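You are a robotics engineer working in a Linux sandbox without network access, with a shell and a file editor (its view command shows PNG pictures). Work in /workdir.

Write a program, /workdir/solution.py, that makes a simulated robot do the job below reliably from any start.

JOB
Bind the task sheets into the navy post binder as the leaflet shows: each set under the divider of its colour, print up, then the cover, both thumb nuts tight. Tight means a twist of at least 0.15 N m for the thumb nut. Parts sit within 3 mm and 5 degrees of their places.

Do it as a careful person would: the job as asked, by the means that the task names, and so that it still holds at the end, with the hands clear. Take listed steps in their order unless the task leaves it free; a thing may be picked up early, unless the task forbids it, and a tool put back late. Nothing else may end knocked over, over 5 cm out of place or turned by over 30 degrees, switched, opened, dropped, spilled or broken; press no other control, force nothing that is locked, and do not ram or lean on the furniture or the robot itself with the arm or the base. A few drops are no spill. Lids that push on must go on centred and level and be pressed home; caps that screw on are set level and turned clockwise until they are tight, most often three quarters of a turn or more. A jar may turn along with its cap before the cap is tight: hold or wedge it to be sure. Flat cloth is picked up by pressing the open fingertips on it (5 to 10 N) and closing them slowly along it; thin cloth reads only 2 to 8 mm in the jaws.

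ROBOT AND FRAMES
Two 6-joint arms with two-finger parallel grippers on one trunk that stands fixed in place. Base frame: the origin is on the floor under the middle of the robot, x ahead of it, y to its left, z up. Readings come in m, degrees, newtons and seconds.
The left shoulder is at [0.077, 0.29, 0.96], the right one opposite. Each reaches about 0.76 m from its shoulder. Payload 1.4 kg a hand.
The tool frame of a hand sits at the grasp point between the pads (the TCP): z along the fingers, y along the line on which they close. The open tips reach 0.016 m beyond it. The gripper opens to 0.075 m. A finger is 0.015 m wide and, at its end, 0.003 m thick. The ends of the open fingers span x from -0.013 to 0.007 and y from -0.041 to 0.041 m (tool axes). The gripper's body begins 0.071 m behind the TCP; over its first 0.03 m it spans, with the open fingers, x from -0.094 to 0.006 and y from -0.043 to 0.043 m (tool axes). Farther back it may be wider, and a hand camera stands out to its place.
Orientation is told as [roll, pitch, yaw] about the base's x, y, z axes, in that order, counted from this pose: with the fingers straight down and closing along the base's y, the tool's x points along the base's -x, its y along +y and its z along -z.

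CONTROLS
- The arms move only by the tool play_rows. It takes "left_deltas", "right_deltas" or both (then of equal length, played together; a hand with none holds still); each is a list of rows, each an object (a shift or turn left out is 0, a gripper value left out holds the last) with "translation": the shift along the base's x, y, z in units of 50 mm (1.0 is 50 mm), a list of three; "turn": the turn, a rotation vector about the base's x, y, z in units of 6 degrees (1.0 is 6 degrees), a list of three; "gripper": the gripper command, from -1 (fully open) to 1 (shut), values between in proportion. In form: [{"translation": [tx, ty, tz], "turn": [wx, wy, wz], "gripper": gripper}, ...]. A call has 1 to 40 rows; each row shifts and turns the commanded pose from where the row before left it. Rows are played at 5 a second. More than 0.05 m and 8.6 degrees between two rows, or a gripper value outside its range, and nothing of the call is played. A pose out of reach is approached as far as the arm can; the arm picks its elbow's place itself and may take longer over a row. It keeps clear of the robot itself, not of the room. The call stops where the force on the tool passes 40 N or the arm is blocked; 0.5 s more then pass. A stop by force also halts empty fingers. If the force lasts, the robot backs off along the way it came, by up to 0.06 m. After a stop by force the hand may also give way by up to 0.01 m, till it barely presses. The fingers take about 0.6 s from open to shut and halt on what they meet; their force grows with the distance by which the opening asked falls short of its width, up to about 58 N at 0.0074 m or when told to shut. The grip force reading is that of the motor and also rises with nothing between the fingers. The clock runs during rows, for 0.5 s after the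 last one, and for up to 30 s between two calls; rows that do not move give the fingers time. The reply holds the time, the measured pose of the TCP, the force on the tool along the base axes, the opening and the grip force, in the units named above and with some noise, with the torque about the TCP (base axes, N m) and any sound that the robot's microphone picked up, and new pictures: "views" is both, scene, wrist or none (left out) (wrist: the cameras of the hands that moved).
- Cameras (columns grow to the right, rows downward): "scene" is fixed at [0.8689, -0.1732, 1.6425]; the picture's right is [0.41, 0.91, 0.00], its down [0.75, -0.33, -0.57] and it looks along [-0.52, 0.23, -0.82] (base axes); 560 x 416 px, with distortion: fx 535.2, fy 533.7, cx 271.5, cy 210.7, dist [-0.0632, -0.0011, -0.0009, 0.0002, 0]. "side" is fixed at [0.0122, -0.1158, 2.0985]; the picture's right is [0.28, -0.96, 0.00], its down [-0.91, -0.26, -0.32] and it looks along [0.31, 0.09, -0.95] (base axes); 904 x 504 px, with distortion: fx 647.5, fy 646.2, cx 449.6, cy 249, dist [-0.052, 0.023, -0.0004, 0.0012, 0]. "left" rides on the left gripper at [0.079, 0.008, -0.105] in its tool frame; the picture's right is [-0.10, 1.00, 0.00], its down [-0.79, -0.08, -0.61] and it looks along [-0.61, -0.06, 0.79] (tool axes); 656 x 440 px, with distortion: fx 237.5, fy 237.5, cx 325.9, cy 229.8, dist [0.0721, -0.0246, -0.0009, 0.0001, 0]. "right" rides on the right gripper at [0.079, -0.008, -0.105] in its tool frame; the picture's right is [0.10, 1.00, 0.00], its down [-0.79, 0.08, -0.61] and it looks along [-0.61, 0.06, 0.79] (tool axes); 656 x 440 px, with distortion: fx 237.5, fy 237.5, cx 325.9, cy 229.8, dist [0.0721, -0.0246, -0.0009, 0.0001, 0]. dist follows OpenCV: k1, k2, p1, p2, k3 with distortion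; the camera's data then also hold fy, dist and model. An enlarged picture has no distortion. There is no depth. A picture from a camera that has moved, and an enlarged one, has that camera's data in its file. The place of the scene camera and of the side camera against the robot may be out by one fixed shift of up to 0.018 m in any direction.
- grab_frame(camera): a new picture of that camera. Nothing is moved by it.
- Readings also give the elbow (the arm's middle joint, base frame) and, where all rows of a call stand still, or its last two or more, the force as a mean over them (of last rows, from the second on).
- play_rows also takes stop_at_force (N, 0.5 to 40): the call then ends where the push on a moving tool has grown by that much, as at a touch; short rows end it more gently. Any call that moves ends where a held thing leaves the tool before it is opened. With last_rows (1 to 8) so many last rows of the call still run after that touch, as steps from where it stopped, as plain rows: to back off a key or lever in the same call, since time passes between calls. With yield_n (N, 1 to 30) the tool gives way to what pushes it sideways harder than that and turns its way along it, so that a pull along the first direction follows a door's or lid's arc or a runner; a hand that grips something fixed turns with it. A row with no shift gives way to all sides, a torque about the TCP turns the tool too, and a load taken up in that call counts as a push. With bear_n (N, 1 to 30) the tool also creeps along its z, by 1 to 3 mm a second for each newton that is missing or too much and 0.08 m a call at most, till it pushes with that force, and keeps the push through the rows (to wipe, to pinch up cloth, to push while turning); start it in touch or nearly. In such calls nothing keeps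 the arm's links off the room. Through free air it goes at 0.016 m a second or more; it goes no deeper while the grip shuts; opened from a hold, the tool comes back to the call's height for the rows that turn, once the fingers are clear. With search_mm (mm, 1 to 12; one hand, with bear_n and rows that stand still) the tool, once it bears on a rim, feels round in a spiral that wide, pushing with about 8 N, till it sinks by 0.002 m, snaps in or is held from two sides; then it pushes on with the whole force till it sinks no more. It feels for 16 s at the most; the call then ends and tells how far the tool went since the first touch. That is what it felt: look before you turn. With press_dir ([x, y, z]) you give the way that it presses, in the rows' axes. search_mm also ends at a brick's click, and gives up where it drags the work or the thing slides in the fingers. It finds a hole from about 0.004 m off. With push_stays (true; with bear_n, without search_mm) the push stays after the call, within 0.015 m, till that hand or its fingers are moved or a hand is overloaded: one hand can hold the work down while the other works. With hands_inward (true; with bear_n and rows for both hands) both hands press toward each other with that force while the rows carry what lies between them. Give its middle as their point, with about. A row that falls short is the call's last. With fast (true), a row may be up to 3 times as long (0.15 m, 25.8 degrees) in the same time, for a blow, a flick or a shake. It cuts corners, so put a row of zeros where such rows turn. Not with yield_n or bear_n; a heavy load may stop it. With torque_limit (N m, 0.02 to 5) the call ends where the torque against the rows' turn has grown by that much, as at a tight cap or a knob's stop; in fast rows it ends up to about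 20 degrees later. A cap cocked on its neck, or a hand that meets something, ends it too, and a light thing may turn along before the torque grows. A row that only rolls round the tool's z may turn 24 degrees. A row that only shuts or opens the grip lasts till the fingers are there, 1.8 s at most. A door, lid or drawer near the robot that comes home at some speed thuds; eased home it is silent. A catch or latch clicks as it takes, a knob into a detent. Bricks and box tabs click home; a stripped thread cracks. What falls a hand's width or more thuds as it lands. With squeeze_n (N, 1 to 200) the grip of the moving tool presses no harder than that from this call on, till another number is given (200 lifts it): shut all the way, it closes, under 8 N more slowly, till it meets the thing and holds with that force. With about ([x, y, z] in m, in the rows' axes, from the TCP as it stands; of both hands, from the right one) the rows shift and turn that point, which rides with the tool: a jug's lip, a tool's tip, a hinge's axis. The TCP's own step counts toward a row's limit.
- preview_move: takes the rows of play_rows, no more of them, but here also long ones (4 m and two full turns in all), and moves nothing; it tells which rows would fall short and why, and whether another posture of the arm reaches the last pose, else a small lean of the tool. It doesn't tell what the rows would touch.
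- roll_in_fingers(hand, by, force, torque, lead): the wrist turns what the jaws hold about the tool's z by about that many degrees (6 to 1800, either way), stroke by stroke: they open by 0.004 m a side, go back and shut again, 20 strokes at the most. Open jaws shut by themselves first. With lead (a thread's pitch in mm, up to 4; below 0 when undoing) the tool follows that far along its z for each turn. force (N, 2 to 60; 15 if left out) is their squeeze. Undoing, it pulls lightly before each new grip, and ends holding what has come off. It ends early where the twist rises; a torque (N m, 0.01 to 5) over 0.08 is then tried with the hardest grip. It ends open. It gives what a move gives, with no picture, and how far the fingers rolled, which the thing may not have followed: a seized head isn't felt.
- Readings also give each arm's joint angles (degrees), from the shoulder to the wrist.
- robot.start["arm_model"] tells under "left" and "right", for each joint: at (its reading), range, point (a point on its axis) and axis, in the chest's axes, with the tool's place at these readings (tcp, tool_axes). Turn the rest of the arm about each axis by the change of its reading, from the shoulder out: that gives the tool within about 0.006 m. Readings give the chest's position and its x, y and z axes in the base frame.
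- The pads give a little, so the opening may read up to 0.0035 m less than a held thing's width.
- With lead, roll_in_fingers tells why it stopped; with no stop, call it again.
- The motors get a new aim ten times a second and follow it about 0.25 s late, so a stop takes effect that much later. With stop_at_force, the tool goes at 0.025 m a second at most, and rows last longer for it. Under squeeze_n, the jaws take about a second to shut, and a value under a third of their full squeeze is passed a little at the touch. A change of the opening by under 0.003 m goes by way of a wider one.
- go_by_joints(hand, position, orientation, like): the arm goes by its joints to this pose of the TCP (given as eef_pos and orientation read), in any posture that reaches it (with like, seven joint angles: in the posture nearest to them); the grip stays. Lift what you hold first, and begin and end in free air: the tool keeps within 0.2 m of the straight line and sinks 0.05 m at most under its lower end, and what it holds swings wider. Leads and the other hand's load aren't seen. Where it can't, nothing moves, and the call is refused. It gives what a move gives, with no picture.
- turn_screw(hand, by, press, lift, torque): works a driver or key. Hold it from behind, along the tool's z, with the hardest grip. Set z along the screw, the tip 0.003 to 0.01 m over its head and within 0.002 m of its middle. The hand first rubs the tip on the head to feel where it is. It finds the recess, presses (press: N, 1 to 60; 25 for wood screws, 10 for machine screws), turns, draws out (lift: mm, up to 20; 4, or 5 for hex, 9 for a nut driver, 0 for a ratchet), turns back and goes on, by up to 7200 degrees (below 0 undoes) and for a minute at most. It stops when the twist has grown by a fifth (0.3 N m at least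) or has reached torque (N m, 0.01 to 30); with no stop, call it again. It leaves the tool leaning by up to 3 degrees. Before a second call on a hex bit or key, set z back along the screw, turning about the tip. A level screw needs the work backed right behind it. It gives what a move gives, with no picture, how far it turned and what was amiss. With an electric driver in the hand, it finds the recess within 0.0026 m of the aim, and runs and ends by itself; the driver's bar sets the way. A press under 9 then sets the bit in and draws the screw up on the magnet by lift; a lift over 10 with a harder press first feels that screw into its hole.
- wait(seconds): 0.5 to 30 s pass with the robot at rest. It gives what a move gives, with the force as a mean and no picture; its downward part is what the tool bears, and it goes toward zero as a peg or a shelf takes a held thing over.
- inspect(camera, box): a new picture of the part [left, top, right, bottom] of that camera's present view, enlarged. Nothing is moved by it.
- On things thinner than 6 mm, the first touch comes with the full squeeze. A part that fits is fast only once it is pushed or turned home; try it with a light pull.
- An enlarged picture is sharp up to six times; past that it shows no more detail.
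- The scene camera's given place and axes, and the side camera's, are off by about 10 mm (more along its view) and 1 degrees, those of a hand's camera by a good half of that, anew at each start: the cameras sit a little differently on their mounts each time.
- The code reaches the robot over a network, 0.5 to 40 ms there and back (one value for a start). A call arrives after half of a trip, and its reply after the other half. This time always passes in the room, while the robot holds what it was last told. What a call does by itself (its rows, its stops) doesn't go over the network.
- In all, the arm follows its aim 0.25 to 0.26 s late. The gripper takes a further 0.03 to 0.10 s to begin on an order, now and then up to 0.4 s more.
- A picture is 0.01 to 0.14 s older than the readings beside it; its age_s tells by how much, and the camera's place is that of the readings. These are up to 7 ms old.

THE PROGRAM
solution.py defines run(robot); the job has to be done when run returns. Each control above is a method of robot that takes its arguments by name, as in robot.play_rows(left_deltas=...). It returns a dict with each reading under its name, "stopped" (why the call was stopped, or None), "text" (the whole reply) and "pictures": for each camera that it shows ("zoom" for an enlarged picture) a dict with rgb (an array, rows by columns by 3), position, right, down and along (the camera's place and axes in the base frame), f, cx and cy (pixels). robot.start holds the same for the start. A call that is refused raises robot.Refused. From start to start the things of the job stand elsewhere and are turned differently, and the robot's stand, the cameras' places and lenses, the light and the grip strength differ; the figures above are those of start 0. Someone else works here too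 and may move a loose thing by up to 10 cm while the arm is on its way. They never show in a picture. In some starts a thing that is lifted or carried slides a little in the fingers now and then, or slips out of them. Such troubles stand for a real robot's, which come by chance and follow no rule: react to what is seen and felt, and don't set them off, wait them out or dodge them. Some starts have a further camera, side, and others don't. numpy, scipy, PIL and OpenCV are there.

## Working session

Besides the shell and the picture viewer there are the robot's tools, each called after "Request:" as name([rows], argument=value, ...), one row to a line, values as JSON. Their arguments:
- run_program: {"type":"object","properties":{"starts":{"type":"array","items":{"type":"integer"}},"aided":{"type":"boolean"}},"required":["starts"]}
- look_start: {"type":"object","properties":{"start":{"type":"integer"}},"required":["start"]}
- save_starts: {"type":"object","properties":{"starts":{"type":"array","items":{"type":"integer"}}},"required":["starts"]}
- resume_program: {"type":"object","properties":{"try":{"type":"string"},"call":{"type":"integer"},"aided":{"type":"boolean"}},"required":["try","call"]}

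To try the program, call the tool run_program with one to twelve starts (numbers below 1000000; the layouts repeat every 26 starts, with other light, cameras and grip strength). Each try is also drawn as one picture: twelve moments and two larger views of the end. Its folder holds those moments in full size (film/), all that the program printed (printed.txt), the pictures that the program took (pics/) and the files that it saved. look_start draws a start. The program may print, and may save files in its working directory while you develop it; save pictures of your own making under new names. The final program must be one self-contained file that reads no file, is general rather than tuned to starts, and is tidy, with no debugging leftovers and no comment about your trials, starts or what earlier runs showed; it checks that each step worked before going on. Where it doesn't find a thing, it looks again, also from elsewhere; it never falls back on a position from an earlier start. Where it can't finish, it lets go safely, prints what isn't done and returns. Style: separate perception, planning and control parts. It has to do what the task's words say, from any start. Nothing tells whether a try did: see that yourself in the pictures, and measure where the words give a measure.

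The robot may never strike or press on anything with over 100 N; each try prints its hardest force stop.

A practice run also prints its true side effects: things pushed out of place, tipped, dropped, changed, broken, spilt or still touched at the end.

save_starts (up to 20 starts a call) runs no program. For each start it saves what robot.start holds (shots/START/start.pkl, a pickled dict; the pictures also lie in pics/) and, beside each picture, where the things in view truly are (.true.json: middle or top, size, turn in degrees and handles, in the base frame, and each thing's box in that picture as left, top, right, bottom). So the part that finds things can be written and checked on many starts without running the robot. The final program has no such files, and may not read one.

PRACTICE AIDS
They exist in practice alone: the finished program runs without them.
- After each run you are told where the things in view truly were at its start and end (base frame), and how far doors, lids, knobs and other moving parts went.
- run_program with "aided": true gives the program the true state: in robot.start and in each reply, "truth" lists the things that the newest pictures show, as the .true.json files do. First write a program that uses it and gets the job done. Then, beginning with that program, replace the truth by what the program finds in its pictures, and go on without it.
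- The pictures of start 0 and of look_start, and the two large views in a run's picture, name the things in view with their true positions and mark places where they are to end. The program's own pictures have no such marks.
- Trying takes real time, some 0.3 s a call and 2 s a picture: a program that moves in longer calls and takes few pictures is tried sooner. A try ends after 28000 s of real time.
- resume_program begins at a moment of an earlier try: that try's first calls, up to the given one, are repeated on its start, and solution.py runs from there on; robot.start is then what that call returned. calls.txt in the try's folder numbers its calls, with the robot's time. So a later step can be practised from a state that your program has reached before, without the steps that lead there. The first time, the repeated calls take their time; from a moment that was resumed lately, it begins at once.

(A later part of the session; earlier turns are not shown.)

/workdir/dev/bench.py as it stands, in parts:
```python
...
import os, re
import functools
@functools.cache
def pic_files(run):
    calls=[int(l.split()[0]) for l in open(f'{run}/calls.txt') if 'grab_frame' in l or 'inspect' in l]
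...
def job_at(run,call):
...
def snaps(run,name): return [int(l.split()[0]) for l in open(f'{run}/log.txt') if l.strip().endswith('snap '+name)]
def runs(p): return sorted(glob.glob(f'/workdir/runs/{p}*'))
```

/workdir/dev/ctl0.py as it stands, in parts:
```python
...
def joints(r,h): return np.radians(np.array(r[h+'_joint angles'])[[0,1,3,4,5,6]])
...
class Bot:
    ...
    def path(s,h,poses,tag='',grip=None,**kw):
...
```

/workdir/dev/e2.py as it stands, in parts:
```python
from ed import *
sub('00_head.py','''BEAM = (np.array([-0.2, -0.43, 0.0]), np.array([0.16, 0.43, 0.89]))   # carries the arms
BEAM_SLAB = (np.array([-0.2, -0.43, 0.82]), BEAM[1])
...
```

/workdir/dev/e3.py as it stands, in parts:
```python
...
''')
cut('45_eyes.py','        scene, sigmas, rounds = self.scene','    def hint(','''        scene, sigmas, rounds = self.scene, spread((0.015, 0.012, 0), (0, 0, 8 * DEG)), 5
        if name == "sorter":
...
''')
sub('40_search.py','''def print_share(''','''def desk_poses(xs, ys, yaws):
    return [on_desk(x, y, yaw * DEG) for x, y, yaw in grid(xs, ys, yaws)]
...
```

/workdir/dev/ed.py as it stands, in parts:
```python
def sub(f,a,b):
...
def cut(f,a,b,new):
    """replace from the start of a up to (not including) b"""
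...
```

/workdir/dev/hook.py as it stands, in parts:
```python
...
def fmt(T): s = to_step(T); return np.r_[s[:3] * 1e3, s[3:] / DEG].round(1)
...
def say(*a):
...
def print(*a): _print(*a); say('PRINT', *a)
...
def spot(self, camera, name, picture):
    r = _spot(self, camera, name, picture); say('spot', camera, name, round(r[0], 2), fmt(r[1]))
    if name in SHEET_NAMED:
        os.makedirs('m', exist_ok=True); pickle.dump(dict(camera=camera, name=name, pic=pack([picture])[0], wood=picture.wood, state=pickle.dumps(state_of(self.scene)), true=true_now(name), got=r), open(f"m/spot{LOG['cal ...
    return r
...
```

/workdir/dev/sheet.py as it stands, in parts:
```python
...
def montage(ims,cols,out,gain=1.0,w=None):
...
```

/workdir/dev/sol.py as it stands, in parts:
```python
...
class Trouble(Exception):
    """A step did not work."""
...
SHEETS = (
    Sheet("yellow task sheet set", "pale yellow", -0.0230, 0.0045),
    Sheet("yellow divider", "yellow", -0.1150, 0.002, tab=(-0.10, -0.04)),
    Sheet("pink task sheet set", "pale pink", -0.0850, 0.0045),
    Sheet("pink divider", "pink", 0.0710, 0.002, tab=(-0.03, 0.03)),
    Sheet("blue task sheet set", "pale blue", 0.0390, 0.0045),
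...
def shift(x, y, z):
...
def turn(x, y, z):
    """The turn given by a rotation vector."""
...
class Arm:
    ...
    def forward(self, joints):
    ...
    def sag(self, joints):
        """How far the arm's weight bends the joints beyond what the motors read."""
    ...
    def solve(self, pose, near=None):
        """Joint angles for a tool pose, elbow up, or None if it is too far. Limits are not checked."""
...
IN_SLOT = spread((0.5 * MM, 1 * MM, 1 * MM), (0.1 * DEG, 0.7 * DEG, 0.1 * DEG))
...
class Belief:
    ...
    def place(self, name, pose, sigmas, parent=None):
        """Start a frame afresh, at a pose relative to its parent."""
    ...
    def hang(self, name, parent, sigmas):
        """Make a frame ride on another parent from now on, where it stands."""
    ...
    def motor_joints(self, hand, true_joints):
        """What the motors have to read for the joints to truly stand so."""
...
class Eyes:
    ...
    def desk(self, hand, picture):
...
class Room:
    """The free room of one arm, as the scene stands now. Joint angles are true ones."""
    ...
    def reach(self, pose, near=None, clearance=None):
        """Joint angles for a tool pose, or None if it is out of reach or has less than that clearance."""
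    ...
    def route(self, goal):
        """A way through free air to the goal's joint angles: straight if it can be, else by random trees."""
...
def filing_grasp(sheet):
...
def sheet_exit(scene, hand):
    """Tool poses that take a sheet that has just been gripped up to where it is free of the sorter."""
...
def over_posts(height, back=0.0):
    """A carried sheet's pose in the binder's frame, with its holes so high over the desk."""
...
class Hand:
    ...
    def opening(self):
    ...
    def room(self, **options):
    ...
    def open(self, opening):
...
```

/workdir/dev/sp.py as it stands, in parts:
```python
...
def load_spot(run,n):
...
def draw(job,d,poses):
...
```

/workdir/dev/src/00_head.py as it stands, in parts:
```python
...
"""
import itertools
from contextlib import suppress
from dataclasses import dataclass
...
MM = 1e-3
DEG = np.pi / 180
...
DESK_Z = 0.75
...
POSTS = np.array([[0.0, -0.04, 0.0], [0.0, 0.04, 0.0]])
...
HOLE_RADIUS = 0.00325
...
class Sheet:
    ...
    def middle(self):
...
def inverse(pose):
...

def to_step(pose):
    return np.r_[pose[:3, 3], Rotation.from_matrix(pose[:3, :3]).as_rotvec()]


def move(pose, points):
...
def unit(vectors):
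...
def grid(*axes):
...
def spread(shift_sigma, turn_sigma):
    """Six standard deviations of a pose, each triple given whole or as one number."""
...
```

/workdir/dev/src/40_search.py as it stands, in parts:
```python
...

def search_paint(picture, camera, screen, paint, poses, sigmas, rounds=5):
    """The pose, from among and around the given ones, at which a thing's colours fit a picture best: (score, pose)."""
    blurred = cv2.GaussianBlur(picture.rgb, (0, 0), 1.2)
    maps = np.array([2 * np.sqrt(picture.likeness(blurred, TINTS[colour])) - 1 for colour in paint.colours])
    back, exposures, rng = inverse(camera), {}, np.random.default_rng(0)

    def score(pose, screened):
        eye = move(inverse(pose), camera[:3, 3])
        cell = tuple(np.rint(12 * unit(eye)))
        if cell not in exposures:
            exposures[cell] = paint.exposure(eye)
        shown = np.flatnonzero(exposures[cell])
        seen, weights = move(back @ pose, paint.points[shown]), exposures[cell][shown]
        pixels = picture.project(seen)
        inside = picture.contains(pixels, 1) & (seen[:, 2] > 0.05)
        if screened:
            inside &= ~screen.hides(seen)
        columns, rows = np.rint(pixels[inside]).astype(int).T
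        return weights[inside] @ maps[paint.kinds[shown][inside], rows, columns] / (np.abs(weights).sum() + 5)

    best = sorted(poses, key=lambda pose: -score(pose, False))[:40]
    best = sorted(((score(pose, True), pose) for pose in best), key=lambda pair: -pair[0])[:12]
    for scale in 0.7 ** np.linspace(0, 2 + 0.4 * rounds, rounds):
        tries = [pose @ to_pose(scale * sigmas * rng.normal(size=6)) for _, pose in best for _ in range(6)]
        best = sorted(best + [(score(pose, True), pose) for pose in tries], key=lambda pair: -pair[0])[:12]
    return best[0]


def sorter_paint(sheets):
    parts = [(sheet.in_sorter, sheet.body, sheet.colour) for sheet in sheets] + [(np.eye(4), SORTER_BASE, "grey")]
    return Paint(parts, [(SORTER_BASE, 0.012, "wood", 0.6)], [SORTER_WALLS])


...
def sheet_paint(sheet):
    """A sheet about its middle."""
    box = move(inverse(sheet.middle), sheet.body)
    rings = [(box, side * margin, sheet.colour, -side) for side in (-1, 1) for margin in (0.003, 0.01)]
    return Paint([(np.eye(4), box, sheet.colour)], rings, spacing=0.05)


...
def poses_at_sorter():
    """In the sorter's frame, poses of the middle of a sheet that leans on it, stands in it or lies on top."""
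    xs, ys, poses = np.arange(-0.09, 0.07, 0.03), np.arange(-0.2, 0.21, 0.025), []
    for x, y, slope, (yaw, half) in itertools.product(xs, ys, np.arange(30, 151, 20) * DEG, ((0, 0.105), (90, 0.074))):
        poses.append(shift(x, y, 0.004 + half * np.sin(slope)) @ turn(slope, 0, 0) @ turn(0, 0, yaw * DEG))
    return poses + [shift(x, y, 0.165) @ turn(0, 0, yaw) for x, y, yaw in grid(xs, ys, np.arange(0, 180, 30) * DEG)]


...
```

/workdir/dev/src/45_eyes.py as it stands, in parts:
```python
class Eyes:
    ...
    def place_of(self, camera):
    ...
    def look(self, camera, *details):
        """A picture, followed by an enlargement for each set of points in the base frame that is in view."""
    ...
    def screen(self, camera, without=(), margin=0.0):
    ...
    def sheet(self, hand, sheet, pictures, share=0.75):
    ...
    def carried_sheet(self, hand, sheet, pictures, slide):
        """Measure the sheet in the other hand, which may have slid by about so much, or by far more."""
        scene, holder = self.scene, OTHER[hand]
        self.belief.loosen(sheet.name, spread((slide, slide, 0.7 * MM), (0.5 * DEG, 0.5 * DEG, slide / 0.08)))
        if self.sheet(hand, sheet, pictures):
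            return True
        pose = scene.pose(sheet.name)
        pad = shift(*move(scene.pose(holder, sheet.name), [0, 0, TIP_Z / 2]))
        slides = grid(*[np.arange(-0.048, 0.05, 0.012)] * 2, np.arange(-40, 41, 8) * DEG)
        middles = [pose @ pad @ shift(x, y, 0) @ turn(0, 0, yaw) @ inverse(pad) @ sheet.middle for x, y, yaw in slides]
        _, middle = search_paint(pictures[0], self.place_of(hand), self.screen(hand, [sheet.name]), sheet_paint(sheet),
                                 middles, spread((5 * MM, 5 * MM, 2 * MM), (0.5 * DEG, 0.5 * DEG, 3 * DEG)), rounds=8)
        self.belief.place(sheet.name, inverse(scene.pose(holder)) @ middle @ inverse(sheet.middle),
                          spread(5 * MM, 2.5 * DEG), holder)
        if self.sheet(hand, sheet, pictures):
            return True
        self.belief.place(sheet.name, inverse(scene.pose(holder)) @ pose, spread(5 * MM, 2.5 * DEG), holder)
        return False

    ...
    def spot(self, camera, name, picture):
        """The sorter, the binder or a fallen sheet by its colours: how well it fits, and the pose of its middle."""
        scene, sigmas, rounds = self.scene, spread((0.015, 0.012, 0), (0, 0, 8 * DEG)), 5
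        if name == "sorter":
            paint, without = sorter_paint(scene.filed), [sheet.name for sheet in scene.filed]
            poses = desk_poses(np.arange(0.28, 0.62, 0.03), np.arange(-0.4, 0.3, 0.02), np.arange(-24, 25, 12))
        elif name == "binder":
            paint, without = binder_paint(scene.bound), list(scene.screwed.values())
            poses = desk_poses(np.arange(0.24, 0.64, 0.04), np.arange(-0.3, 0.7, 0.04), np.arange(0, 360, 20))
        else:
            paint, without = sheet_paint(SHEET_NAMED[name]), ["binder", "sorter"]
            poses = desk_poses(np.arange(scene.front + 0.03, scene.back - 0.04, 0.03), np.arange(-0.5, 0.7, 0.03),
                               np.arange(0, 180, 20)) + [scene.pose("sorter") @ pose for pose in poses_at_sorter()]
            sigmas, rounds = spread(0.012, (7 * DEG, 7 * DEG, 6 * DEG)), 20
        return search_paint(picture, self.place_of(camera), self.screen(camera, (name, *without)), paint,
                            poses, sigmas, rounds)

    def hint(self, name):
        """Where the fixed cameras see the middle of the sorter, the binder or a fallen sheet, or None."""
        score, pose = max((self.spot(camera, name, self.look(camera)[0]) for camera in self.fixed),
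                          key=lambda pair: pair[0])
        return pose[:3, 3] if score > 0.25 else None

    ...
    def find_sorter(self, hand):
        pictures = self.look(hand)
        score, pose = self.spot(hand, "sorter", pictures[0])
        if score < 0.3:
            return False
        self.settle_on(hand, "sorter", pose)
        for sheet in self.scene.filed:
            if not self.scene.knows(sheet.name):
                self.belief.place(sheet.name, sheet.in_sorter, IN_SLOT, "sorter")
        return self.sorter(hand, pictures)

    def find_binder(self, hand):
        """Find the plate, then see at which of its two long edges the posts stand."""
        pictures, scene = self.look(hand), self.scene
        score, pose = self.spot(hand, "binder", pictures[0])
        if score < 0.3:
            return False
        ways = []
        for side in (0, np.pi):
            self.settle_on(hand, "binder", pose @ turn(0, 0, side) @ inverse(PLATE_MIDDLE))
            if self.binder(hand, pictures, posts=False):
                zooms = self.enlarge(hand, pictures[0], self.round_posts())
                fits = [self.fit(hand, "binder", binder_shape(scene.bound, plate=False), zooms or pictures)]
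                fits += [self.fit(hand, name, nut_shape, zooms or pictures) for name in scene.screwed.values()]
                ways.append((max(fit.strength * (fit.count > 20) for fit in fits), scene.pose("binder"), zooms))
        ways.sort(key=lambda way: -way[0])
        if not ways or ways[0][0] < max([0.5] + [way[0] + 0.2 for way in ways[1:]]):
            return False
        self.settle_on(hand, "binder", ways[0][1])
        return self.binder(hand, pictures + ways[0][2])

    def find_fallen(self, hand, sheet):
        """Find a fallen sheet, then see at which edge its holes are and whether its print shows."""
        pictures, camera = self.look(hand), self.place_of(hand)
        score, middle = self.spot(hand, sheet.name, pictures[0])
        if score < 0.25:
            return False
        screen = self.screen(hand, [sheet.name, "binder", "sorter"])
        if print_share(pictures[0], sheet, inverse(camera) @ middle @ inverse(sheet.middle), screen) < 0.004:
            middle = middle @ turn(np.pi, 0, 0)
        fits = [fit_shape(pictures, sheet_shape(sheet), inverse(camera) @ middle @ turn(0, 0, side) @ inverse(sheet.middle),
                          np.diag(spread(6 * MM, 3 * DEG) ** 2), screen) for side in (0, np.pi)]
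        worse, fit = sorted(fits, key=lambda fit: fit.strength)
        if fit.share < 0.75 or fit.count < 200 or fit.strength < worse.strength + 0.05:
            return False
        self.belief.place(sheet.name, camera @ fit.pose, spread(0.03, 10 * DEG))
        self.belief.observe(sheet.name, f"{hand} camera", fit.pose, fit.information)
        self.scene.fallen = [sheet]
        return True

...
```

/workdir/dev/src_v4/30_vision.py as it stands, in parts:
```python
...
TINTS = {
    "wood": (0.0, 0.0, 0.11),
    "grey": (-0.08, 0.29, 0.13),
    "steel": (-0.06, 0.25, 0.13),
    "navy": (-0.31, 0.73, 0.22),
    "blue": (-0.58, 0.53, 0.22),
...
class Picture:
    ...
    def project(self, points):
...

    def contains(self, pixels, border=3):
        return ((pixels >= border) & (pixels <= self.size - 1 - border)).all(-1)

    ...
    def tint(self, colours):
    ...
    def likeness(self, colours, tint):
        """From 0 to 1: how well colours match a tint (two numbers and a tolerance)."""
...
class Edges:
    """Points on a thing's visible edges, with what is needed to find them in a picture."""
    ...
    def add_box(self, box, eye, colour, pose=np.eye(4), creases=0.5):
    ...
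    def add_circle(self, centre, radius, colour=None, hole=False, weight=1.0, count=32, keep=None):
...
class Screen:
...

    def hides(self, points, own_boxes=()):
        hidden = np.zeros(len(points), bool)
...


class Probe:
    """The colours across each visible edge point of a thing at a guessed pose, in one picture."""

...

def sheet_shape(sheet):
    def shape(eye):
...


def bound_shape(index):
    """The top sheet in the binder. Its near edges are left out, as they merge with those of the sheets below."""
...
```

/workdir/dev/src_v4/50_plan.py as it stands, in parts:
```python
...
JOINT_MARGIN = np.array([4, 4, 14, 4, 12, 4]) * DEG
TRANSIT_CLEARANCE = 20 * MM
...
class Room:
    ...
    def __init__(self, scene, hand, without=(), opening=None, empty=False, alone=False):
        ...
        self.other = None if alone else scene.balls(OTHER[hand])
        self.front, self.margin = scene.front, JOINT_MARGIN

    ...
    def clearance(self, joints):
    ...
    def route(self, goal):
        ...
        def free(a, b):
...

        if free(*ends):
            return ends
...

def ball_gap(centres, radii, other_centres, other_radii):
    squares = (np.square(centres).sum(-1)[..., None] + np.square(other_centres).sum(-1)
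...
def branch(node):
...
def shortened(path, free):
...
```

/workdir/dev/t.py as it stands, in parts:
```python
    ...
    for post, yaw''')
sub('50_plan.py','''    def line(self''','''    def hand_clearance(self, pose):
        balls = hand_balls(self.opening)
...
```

View /workdir/out/a.jpg

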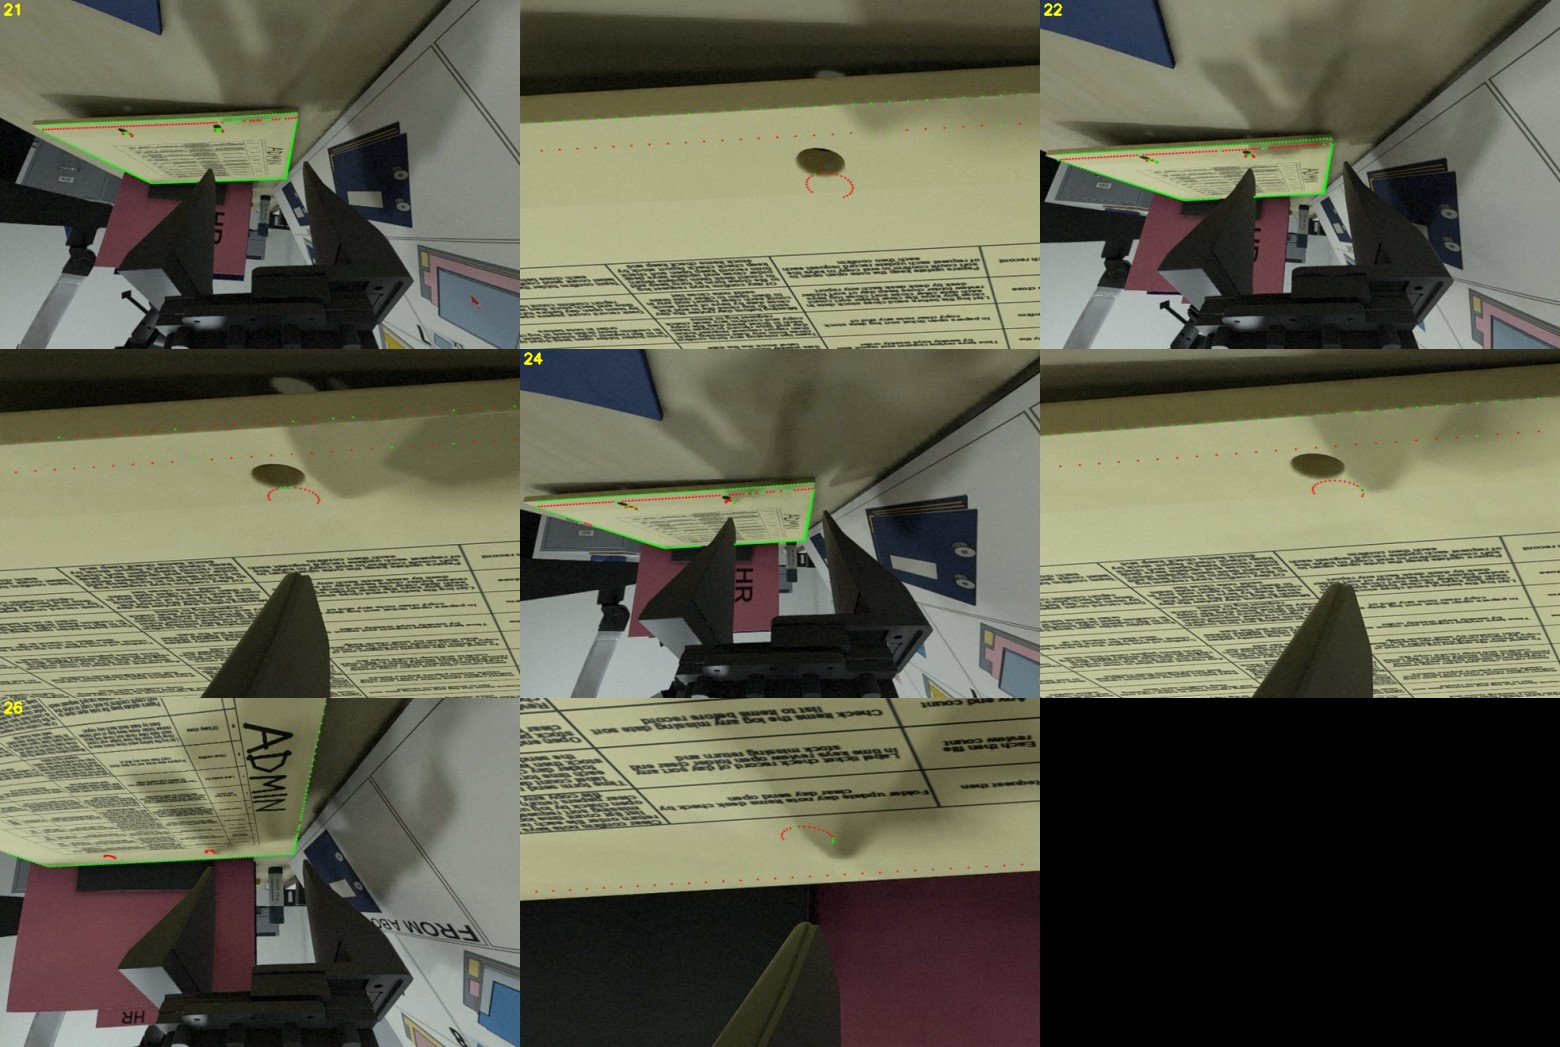

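```bash
cd /workdir/dev; export OMP_NUM_THREADS=1 OPENBLAS_NUM_THREADS=1; cat > e4.py <<'E'
from ed import *
cut('30_vision.py','    def hides(self, points, own_boxes=()):','class Probe:','''    def free_range(self, rays, own_boxes=()):
        """How far the camera sees along each of some unit vectors."""
        ranges = np.full(len(rays), np.inf)
        for pose, (low, high) in list(self.boxes) + list(own_boxes):
            eye, way = inverse(pose)[:3, 3], rays @ pose[:3, :3]
            way = np.where(np.abs(way) < 1e-9, 1e-9, way)
            first, last = (low - eye) / way, (high - eye) / way
            enter, leave = np.minimum(first, last).max(1), np.maximum(first, last).min(1)
            ranges = np.where((enter < leave) & (leave > 0), np.minimum(ranges, enter), ranges)
        if len(self.radii):
            along = rays @ self.centres.T
            inside = self.radii ** 2 - np.square(self.centres).sum(1) + along ** 2
            half = np.sqrt(np.maximum(inside, 0))
            ranges = np.minimum(ranges, np.where((inside > 0) & (along + half > 0), along - half, np.inf).min(1))
        return ranges

    def hides(self, points, own_boxes=()):
        return self.free_range(unit(points), own_boxes) < np.linalg.norm(points, axis=1)


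''')
sub('30_vision.py','''    def contains(self, pixels, border=3):''','''    def rays(self, pixels):
        matrix = np.array([[self.focal[0], 0, self.centre[0]], [0, self.focal[1], self.centre[1]], [0, 0, 1]])
        flat = cv2.undistortPoints(pixels[:, None].astype(float), matrix, self.distortion)[:, 0]
        return unit(np.c_[flat, np.ones(len(flat))])

    def contains(self, pixels, border=3):''')
cut('30_vision.py','def sheet_shape(sheet):','def bound_shape(','''def sheet_shape(sheet, creases=0.5, holes=1.0):
    """A sheet, with the weights of its edges' near rims and of its holes."""
    def shape(eye):
        edges = hole_shape(sheet, weight=holes)(eye)[0]
        for box in sheet.boxes:
            edges.add_box(box, eye, sheet.colour, creases=creases)
        return edges, [(np.eye(4), box) for box in sheet.boxes]
    return shape


def hole_shape(sheet, holes=POSTS, weight=1.0):
    def shape(eye):
        edges = Edges()
        for hole in holes:
            edges.add_circle(hole + [0, 0, np.sign(eye[2]) * sheet.thickness / 2], HOLE_RADIUS, hole=True, weight=weight)
        return edges, []
    return shape


''')
cut('40_search.py','def search_paint(','def sorter_paint(','''def colour_map(picture, colour):
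    """From -1 to 1 for each pixel: how surely it shows a colour."""
    blurred = cv2.GaussianBlur(picture.rgb, (0, 0), 1.2)
    away = 1.0 if colour == "wood" else picture.tint(blurred) @ unit(np.array(TINTS[colour][:2]))
    return np.sqrt(picture.likeness(blurred, TINTS[colour])) * (1 + np.tanh((away - 0.052) / 0.025)) - 1


def search_paint(picture, camera, screen, paint, poses, sigmas, rounds=8):
    """Poses, from among and around the given ones, at which a thing's colours fit a picture best: [(score, pose)]."""
    maps = np.array([colour_map(picture, colour) for colour in paint.colours])
    coarse = grid(*[np.arange(1.5, size + 2, 4) for size in picture.size])
    ranges = screen.free_range(picture.rays(coarse)).reshape(len(np.unique(coarse[:, 0])), -1)
    exposure = functools.cache(lambda *cell: paint.exposure(np.array(cell) / 25))
    back, rng = inverse(camera), np.random.default_rng(0)

    def score(poses):
        eyes = np.einsum("nji,nj->ni", poses[:, :3, :3], camera[:3, 3] - poses[:, :3, 3])
        weights = np.array([exposure(*cell) for cell in np.rint(12 * unit(eyes)).tolist()])
        points = paint.points @ np.swapaxes(poses[:, :3, :3], 1, 2) + poses[:, None, :3, 3]
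        seen = move(back, points)
        pixels = picture.project(seen)
        columns, rows = np.rint(np.clip(pixels, 0, picture.size - 1)).astype(int).transpose(2, 0, 1)
        shown = (picture.contains(pixels, 1) & (seen[..., 2] > 0.05)
                 & (np.linalg.norm(seen, axis=2) < ranges[columns // 4, rows // 4]))
        sunk = np.maximum(0, DESK_Z - 0.012 - points[:, paint.weights > 0, 2].min(1))
        return (weights * shown * maps[paint.kinds, rows, columns]).sum(1) / (np.abs(weights).sum(1) + 5) - 8 * sunk

    poses = np.array(poses)
    scores, best = np.concatenate([score(part) for part in np.array_split(poses, len(poses) // 500 + 1)]), []
    for _ in range(14):
        best.append(poses[scores.argmax()])
        scores[np.linalg.norm((poses - best[-1])[:, :3] * [0.06, 0.06, 0.06, 1], axis=(1, 2)) < 0.05] -= 1
    best = np.array(best)
    for scale in 0.7 ** np.linspace(0, 2.5 + 0.15 * rounds, rounds):
        steps = scale * sigmas * rng.normal(size=(len(best), 30, 6)) * (np.arange(30) > 0)[:, None]
        tries = best[:, None] @ to_poses(steps)
        scores = score(tries.reshape(-1, 4, 4)).reshape(len(best), -1)
        best = tries[np.arange(len(best)), scores.argmax(1)]
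    return sorted(zip(scores.max(1), best), key=lambda pair: -pair[0])


''')
sub('00_head.py','import itertools\n','import functools\nimport itertools\n')
sub('00_head.py','''def to_step(pose):''','''def to_poses(steps):
    poses = np.tile(np.eye(4), steps.shape[:-1] + (1, 1))
    poses[..., :3, :3] = Rotation.from_rotvec(steps[..., 3:].reshape(-1, 3)).as_matrix().reshape(poses[..., :3, :3].shape)
    poses[..., :3, 3] = steps[..., :3]
    return poses


def to_step(pose):''')
sub('45_eyes.py','''        _, middle = search_paint(pictures[0], self.place_of(hand), self.screen(hand, [sheet.name]), sheet_paint(sheet),
                                 middles, spread((5 * MM, 5 * MM, 2 * MM), (0.5 * DEG, 0.5 * DEG, 3 * DEG)), rounds=8)
''','''        _, middle = search_paint(pictures[0], self.place_of(hand), self.screen(hand, [sheet.name]), sheet_paint(sheet),
                                 middles, spread((5 * MM, 5 * MM, 2 * MM), (0.5 * DEG, 0.5 * DEG, 3 * DEG)))[0]
''')
sub('45_eyes.py','(0, 0, 8 * DEG)), 5\n','(0, 0, 8 * DEG)), 6\n')
sub('45_eyes.py','"""The sorter, the binder or a fallen sheet by its colours: how well it fits, and the pose of its middle."""','"""The sorter, the binder or a fallen sheet by its colours: scores and poses of its middle, the best first."""')
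sub('45_eyes.py','sigmas, rounds = spread(0.012, (7 * DEG, 7 * DEG, 6 * DEG)), 20','sigmas, rounds = spread(0.014, (9 * DEG, 9 * DEG, 8 * DEG)), 24')
sub('45_eyes.py','self.look(camera)[0]) for camera in self.fixed),','self.look(camera)[0])[0] for camera in self.fixed),')
sub('45_eyes.py','self.spot(hand, "sorter", pictures[0])','self.spot(hand, "sorter", pictures[0])[0]')
sub('45_eyes.py','self.spot(hand, "binder", pictures[0])','self.spot(hand, "binder", pictures[0])[0]')
sub('45_eyes.py','self.spot(hand, sheet.name, pictures[0])','self.spot(hand, sheet.name, pictures[0])[0]')
E
python3 e4.py; python3 build.py; python3 - <<'E'
s=open('hook.py').read()
s=s.replace("say('spot', camera, name, round(r[0], 2), fmt(r[1]))","say('spot', camera, name, round(r[0][0], 2), fmt(r[0][1]))").replace("got=r)","got=r[0])")
open('hook.py','w').write(s)
E
cat > t9.py <<'E'
from sp import *
import time
ims=[]
for a in sys.argv[1:]:
    r,n=a.split(':'); job,d=load_spot(runs(r)[0],n); t=time.time(); R=job.eyes.spot(d['camera'],d['name'],d['P'])
    print(a,d['camera'],d['true'],round(time.time()-t,1),[round(x[0],2) for x in R[:5]],fmt(R[0][1])); im=draw(job,d,[x[1] for x in R[:3]][::-1]); cv2.putText(im,a,(4,18),0,0.6,(0,255,255),2); ims.append(im)
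montage(ims,3,'/workdir/out/a.jpg',1,480)
E
python3 t9.py 026_start100:53 026_start100:54 026_start100:60 026_start117:51 026_start117:52 026_start117:65 026_start109:56 026_start109:57 026_start109:59
```

```text
026_start100:53 scene [[0.52, -0.095, 0.83], 89.0, 93] 1.5 [np.float64(0.27), np.float64(0.25), np.float64(0.23), np.float64(0.23), np.float64(0.23)] [ 414.73 -218.02  827.42   89.26  -87.99   47.75]
026_start100:54 side [[0.52, -0.095, 0.83], 89.0, 93] 1.5 [np.float64(0.25), np.float64(0.24), np.float64(0.23), np.float64(0.23), np.float64(0.22)] [ 442.63 -101.06  827.56   65.15  -68.5    69.11]
026_start100:60 right [[0.52, -0.095, 0.83], 89.0, 93] 1.5 [np.float64(0.21), np.float64(0.21), np.float64(0.15), np.float64(0.15), np.float64(0.14)] [492.32 -47.11 845.18 132.59   1.3    2.3 ]
026_start117:51 scene [[0.47, 0.196, 0.765], -77.0, 6] 1.3 [np.float64(0.56), np.float64(0.55), np.float64(0.54), np.float64(0.52), np.float64(0.51)] [475.44 184.99 787.25  18.28   0.66 103.31]
026_start117:52 side [[0.47, 0.196, 0.765], -77.0, 6] 1.8 [np.float64(0.5), np.float64(0.48), np.float64(0.47), np.float64(0.36), np.float64(0.32)] [436.83 233.23 769.26  -5.71  10.31  95.87]
026_start117:65 left [[0.47, 0.196, 0.765], -77.0, 6] 1.6 [np.float64(0.62), np.float64(0.62), np.float64(0.61), np.float64(0.61), np.float64(0.6)] [471.06 206.49 778.25   3.23  10.85  98.93]
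026_start109:56 scene [[0.478, -0.055, 0.778], 173.0, 14] 1.7 [np.float64(0.53), np.float64(0.52), np.float64(0.51), np.float64(0.49), np.float64(0.46)] [526.5  -61.56 817.29 152.69   5.8  -11.88]
026_start109:57 side [[0.478, -0.055, 0.778], 173.0, 14] 1.8 [np.float64(0.72), np.float64(0.71), np.float64(0.7), np.float64(0.7), np.float64(0.59)] [484.94 -34.37 775.03 -10.91  -8.22  -5.43]
026_start109:59 left [[0.478, -0.055, 0.778], 173.0, 14] 1.8 [np.float64(0.54), np.float64(0.52), np.float64(0.49), np.float64(0.41), np.float64(0.39)] [473.37 -59.48 774.72  -1.35  20.35 174.03]
```

View /workdir/out/a.jpg

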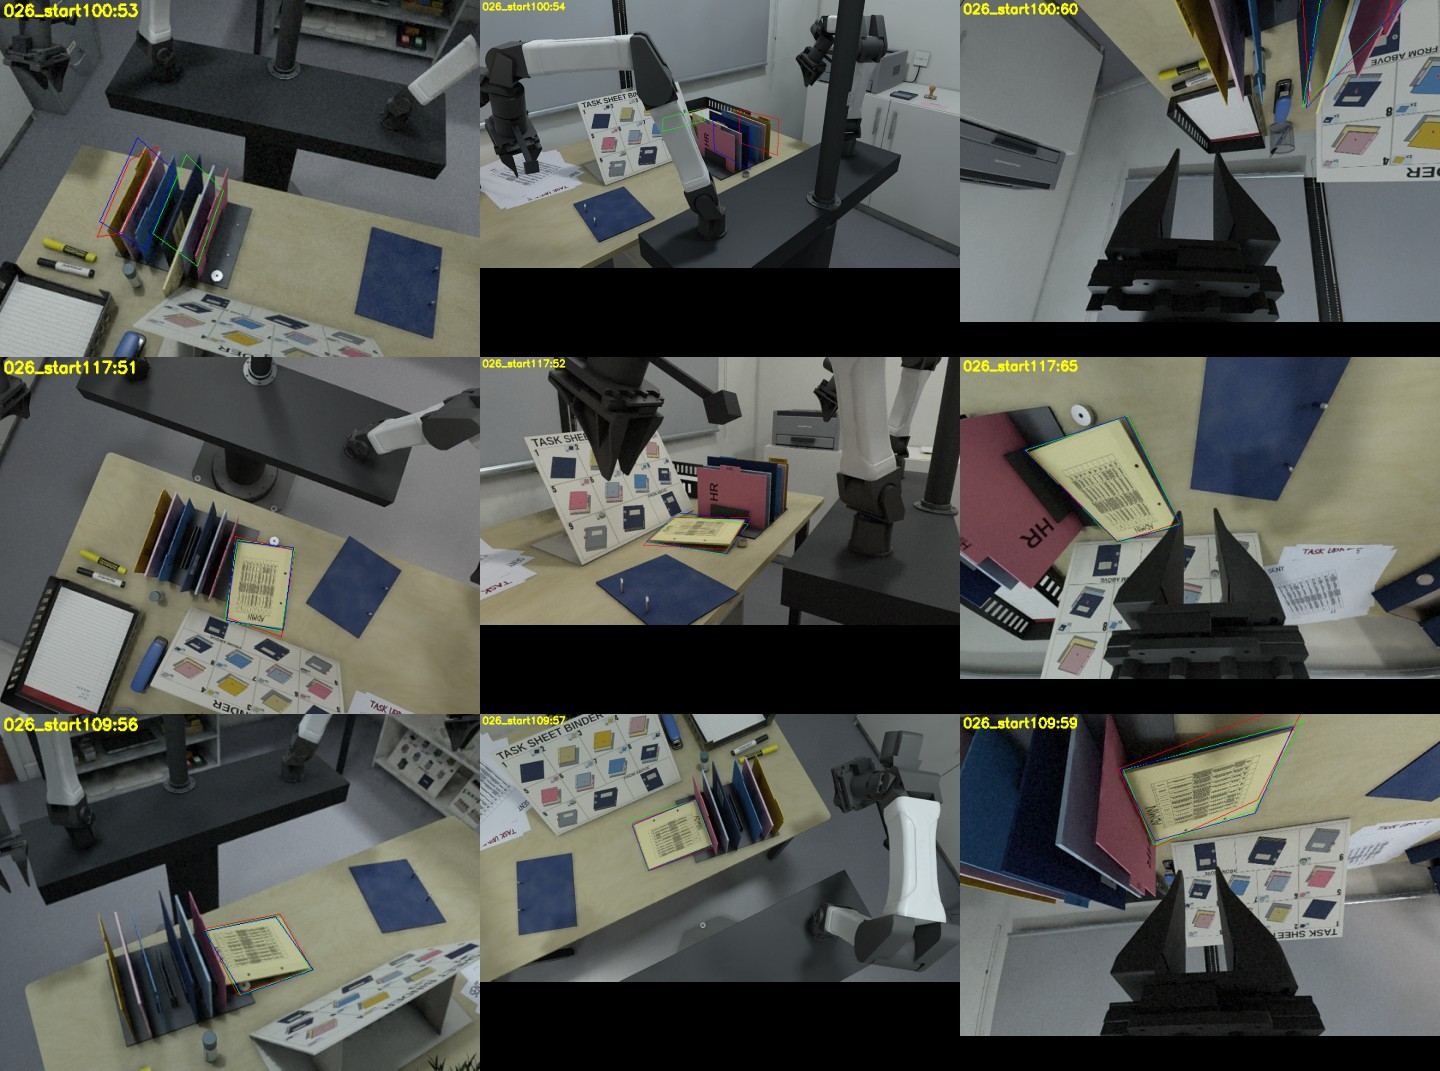

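```bash
cd /workdir/dev; export OMP_NUM_THREADS=1 OPENBLAS_NUM_THREADS=1; cat > t10.py <<'E'
from bench import *
import time
def set_arm(sc,hand,j): sc.belief.joints[hand]=sc.belief.motor_joints(hand,j); sc.belief.sag[hand]=sc.belief.arms[hand].sag(sc.belief.joints[hand])
def carry_state(run,k):
    job=job_at(run,snaps(run,'bind_sheet')[1]); sc=job.scene; sc.clutter=sc.pose('sorter')[1,3]+.04; sheet=SHEETS[k]; sc.bound=k; sc.filed=list(SHEETS[k+1:])
    sc.belief.place(sheet.name,sheet.in_sorter,IN_SLOT,'sorter'); room=Room(sc,'right'); j=room.reach(sc.pose(sheet.name)@filing_grasp(sheet))
    if j is None: return None
    set_arm(sc,'right',j); sc.belief.opening['right']=.004; sc.belief.hang(sheet.name,'right',IN_SLOT); sc.held['right']=sheet.name
    ex=sheet_exit(sc,'right'); set_arm(sc,'right',room.arm.solve(ex[-1],j)); return job,sheet
if __name__=='__main__':
  for run in runs('020')[::2]:
    for k in (0,2,5):
        job,sheet=carry_state(run,k); sc=job.scene; room=Room(sc,'right'); held=sc.pose('right',sheet.name)
        t=time.time(); path=room.route(room.reach(sc.pose('binder')@over_posts(.065,.035)@held)); t=time.time()-t
        L=np.r_[0,np.cumsum(np.abs(np.diff(path,axis=0)).max(1))]; q=np.array([np.interp(np.linspace(0,L[-1],7),L,c) for c in path.T]).T
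        M=room.arm.forward(q)@inverse(held)@sheet.middle
        print(run[-3:],k,len(path),f'{L[-1]/DEG/22.5:.1f}s {t:.1f}',' '.join(f"({m[0,3]*100:.0f},{(m[1,3]-sc.pose('sorter')[1,3])*100:.0f},{(m[2,3]-.75)*100:.0f},{np.arccos(m[2,2])/DEG:.0f})" for m in M),round(sc.back*100))
E
python3 t10.py
```

```text
112 0 4 5.8s 0.6 (47,-2,28,90) (52,18,30,82) (53,30,26,68) (52,39,20,52) (49,46,14,37) (47,48,10,22) (44,49,7,8) 63
112 2 4 6.3s 0.6 (47,-8,28,90) (53,9,31,92) (51,25,27,71) (53,35,22,57) (52,42,16,41) (49,47,11,25) (44,49,7,8) 63
112 5 5 6.3s 0.8 (47,-5,28,90) (53,10,33,92) (56,20,36,68) (55,28,42,37) (48,42,16,35) (47,47,11,21) (44,49,7,8) 63
114 0 3 6.2s 0.3 (50,-2,29,90) (48,15,31,88) (51,23,25,72) (52,29,19,56) (51,32,14,40) (49,33,10,23) (46,31,7,8) 65
114 2 3 5.9s 0.2 (50,-8,29,90) (51,8,32,90) (53,17,26,74) (54,24,20,58) (53,29,15,41) (50,31,11,24) (46,31,7,8) 65
114 5 3 6.0s 0.2 (50,-5,29,90) (49,12,31,89) (52,20,26,73) (53,26,20,57) (52,30,15,40) (50,32,10,24) (46,31,7,8) 65
116 0 3 5.8s 0.2 (48,-2,29,90) (48,15,32,88) (50,24,26,73) (51,31,20,56) (50,37,15,40) (48,40,11,23) (45,40,7,8) 64
116 2 4 7.3s 0.5 (46,-8,28,90) (55,3,33,71) (58,14,41,47) (56,22,52,23) (50,27,17,39) (49,36,12,24) (45,40,7,8) 64
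116 5 3 5.6s 0.2 (48,-5,29,90) (49,11,32,89) (52,21,27,73) (52,29,21,57) (51,35,16,40) (48,39,11,24) (45,40,7,8) 64
118 0 4 5.9s 1.0 (40,-2,28,90) (48,11,33,73) (51,26,40,54) (49,38,40,37) (48,43,21,28) (46,49,13,19) (42,53,7,8) 58
118 2 5 6.7s 0.8 (40,-8,28,90) (55,3,38,83) (55,18,40,60) (49,34,30,44) (44,45,14,40) (44,51,11,23) (42,53,7,8) 58
118 5 5 6.2s 0.6 (40,-5,28,90) (53,5,36,79) (57,17,43,61) (50,31,39,39) (44,42,16,36) (43,49,10,23) (42,53,7,8) 58
120 0 4 5.5s 1.2 (48,-2,28,90) (55,9,31,79) (57,23,37,60) (54,36,35,42) (48,45,13,39) (49,51,10,23) (48,54,7,8) 65
120 2 5 6.6s 0.8 (48,-9,28,90) (56,6,33,95) (59,17,36,74) (58,28,41,46) (45,41,11,50) (48,49,9,30) (48,54,7,8) 65
120 5 5 5.8s 0.6 (48,-5,28,90) (55,10,30,95) (54,23,23,79) (49,35,15,62) (45,43,11,45) (52,50,13,24) (48,54,7,8) 65
122 0 5 5.8s 0.7 (46,-2,28,90) (57,8,35,78) (62,20,42,61) (58,33,35,37) (51,42,27,20) (52,48,15,18) (48,50,7,8) 64
122 2 5 5.8s 0.8 (46,-8,28,90) (57,7,36,87) (58,18,38,65) (55,29,40,42) (48,40,15,36) (49,47,11,22) (48,50,7,8) 64
122 5 5 5.7s 0.5 (46,-5,28,90) (58,6,36,82) (61,19,37,62) (58,31,32,38) (52,40,28,20) (52,47,18,15) (48,50,7,8) 64
```

```bash
cd /workdir/dev; export OMP_NUM_THREADS=1 OPENBLAS_NUM_THREADS=1; cat > e5.py <<'E'
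from ed import *
sub('40_search.py','''        return (weights * shown * maps[paint.kinds, rows, columns]).sum(1) / (np.abs(weights).sum(1) + 5) - 8 * sunk
''','''        found = maps[paint.kinds, rows, columns] + (paint.weights < 0)
        return (weights * shown * found).sum(1) / (np.maximum(weights, 0).sum(1) + 5) - 8 * sunk
''')
sub('40_search.py','rings = [(box, side * margin, sheet.colour, -side) for side in (-1, 1) for margin in (0.003, 0.01)]','rings = [(box, side * margin, sheet.colour, weight) for side, weight in ((-1, 1), (1, -0.7)) for margin in (0.003, 0.01)]')
sub('40_search.py','''    return poses + [shift(x, y, 0.165)''','''    poses += [shift(x, y, 0.08) @ turn(np.pi / 2, 0, 0) @ turn(0, 0, np.pi / 2) for x, y in grid(xs, np.arange(-0.13, 0.1, 0.006))]
    return poses + [shift(x, y, 0.165)''')
sub('40_search.py','np.arange(-0.09, 0.07, 0.03), np.arange(-0.2','np.arange(-0.09, 0.1, 0.03), np.arange(-0.2')
sub('50_plan.py','self.front, self.margin = scene.front, JOINT_MARGIN','self.front, self.back, self.margin = scene.front, scene.back, JOINT_MARGIN')
cut('50_plan.py','        if free(*ends):','def ball_gap(','''        path = ends if free(*ends) else shortened(tree_search(ends, free), free)
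        return path if self.load is None else self.lowered(path, free)

    def lowered(self, path, free):
        """Bend a way so that the load keeps low and over the middle of the desk."""
        def price(joints):
            load = (self.arm.forward(joints) @ np.r_[self.load[:, :3].mean(0), 1])[..., :3]
            return (0.15 + load[..., 2] - DESK_Z + 1.5 * np.abs(load[..., 0] - (self.front + self.back) / 2)
                    + 12 * np.maximum(0, 2 * TRANSIT_CLEARANCE - self.clearance(joints)))

        path = np.vstack([np.linspace(a, b, int(np.abs(b - a).max() / (25 * DEG)) + 2)[:-1]
                          for a, b in zip(path, path[1:])] + [path[-1]])
        prices, rng = price(path), np.random.default_rng(0)
        for sigma, i in itertools.product(np.geomspace(9, 3, 10) * DEG, range(1, len(path) - 1)):
            tries = np.vstack([path[i], (2 * path[i] + path[i - 1] + path[i + 1]) / 4 + sigma * rng.normal(size=(20, 6)),
                               path[i] + sigma * rng.normal(size=(20, 6))])
            own = price(tries)
            costs = sum(np.linalg.norm(tries - path[j], axis=1) ** 1.5 * (own + prices[j]) for j in (i - 1, i + 1))
            for k in np.argsort(costs)[:3]:
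                if k == 0 or (free(path[i - 1], tries[k]) and free(tries[k], path[i + 1])):
                    path[i], prices[i] = tries[k], own[k]
                    break
        return path


def tree_search(ends, free):
    """Grow a random tree from each end until they meet."""
    rng = np.random.default_rng(0)
    trees = [[(ends[0], None)], [(ends[1], None)]]
    for attempt in range(1500):
        aim = ends[0] + rng.random() * (ends[1] - ends[0]) + rng.normal(size=6) * rng.uniform(8, 35) * DEG
        own, other = trees[attempt % 2], trees[1 - attempt % 2]
        parent = min(own, key=lambda node: np.linalg.norm(node[0] - aim))
        step = aim - parent[0]
        joints = parent[0] + step * min(1.0, 25 * DEG / np.linalg.norm(step))
        if not free(parent[0], joints):
            continue
        own.append((joints, parent))
        partner = min(other, key=lambda node: np.linalg.norm(node[0] - joints))
        if free(joints, partner[0]):
            path = branch(own[-1])[::-1] + branch(partner)
            return path if attempt % 2 == 0 else path[::-1]
    raise Trouble("no free way for the arm")


''')
E
python3 e5.py; python3 build.py; python3 t10.py;  python3 t9.py 026_start100:53 026_start100:54 026_start100:60 026_start117:51 026_start117:52 026_start117:65 026_start109:56 026_start109:57 026_start109:59 | sed 's/np.float64//g'
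```

```text
112 0 8 5.8s 4.8 (47,-2,28,90) (47,16,15,79) (47,28,12,67) (47,39,12,52) (47,46,10,36) (47,48,11,20) (44,49,7,8) 63
112 2 8 6.2s 2.9 (47,-8,28,90) (49,11,23,82) (47,25,13,74) (47,38,13,59) (47,47,13,44) (46,50,11,25) (44,49,7,8) 63
112 5 8 6.0s 2.8 (47,-5,28,90) (48,12,24,83) (47,22,12,74) (47,34,13,53) (47,42,12,37) (46,47,10,22) (44,49,7,8) 63
114 0 7 6.0s 2.3 (50,-2,29,90) (50,12,34,72) (50,21,16,70) (49,28,14,52) (50,30,12,34) (50,32,10,17) (46,31,7,8) 65
114 2 7 5.6s 2.8 (50,-8,29,90) (50,8,28,73) (49,19,17,67) (49,26,14,53) (50,30,13,36) (50,31,12,20) (46,31,7,8) 65
114 5 7 6.0s 1.7 (50,-5,29,90) (51,9,34,72) (49,17,14,73) (49,26,16,54) (49,31,13,38) (50,32,11,22) (46,31,7,8) 65
116 0 7 5.6s 2.0 (48,-2,29,90) (52,13,29,79) (47,26,15,72) (47,34,13,54) (48,38,12,36) (47,39,10,20) (45,40,7,8) 64
116 2 9 5.9s 2.5 (46,-8,28,90) (49,9,23,74) (48,18,12,69) (49,25,12,51) (47,33,11,36) (48,37,11,21) (45,40,7,8) 64
116 5 7 5.3s 1.4 (48,-5,29,90) (51,10,27,77) (48,21,16,69) (48,29,13,54) (48,35,13,37) (48,36,11,21) (45,40,7,8) 64
118 0 8 5.9s 2.6 (40,-2,28,90) (43,14,21,80) (42,28,12,68) (43,37,11,54) (42,45,11,39) (42,52,9,21) (42,53,7,8) 58
118 2 9 6.0s 2.6 (40,-8,28,90) (42,11,22,75) (42,22,13,69) (43,35,11,55) (43,45,11,38) (43,52,9,24) (42,53,7,8) 58
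118 5 9 6.1s 2.1 (40,-5,28,90) (42,12,21,82) (41,25,12,74) (43,35,11,56) (43,45,12,37) (42,52,10,21) (42,53,7,8) 58
120 0 8 5.5s 2.4 (48,-2,28,90) (49,17,24,75) (49,28,13,68) (49,38,12,54) (48,47,11,38) (48,51,8,24) (48,54,7,8) 65
120 2 9 6.1s 2.7 (48,-9,28,90) (49,9,27,83) (48,21,13,78) (50,32,13,61) (50,42,13,45) (49,51,10,26) (48,54,7,8) 65
120 5 8 6.0s 1.8 (48,-5,28,90) (50,11,24,86) (49,24,12,78) (49,38,12,58) (48,47,12,40) (49,53,11,23) (48,54,7,8) 65
122 0 8 5.6s 2.5 (46,-2,28,90) (48,13,19,81) (48,28,13,69) (48,38,11,53) (46,46,10,35) (49,49,8,21) (48,50,7,8) 64
122 2 7 5.5s 2.0 (46,-8,28,90) (49,9,24,79) (48,22,12,73) (48,34,12,54) (47,43,11,38) (49,49,10,21) (48,50,7,8) 64
122 5 9 5.6s 1.9 (46,-5,28,90) (48,10,18,79) (48,25,12,68) (49,36,11,51) (48,45,12,34) (47,51,11,21) (48,50,7,8) 64
026_start100:53 scene [[0.52, -0.095, 0.83], 89.0, 93] 1.4 [(0.0), (0.0), (0.0), (0.0), (0.0)] [300. 670. 750.   0.   0.  80.]
026_start100:54 side [[0.52, -0.095, 0.83], 89.0, 93] 1.5 [(0.0), (0.0), (0.0), (0.0), (0.0)] [ 480. -290.  750.    0.    0.   40.]
026_start100:60 right [[0.52, -0.095, 0.83], 89.0, 93] 1.4 [(0.2), (0.17), (0.12), (0.1), (0.08)] [524.21 -94.02 834.17  68.6  -66.97  67.61]
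026_start117:51 scene [[0.47, 0.196, 0.765], -77.0, 6] 1.4 [(0.0), (0.0), (0.0), (0.0), (0.0)] [354.    84.94 858.63  89.79   0.2    0.13]
026_start117:52 side [[0.47, 0.196, 0.765], -77.0, 6] 1.6 [(0.0), (0.0), (0.0), (0.0), (0.0)] [ 490.18 -261.34  747.67   -1.08   -0.78    0.88]
026_start117:65 left [[0.47, 0.196, 0.765], -77.0, 6] 1.5 [(0.0), (0.0), (0.0), (0.0), (0.0)] [ 310. -500.  750.    0.    0.    0.]
026_start109:56 scene [[0.478, -0.055, 0.778], 173.0, 14] 1.4 [(0.0), (0.0), (0.0), (0.0), (0.0)] [ 361.28 -297.36  859.16   89.93   -5.14   -5.32]
026_start109:57 side [[0.478, -0.055, 0.778], 173.0, 14] 1.6 [(0.5), (0.0), (0.0), (0.0), (0.0)] [483.59 -33.94 781.37 166.31  -6.35  25.24]
026_start109:59 left [[0.478, -0.055, 0.778], 173.0, 14] 1.4 [(0.27), (0.05), (0.04), (0.01), (0.0)] [481.29 -81.44 759.49  -1.08  -8.84  17.72]
```

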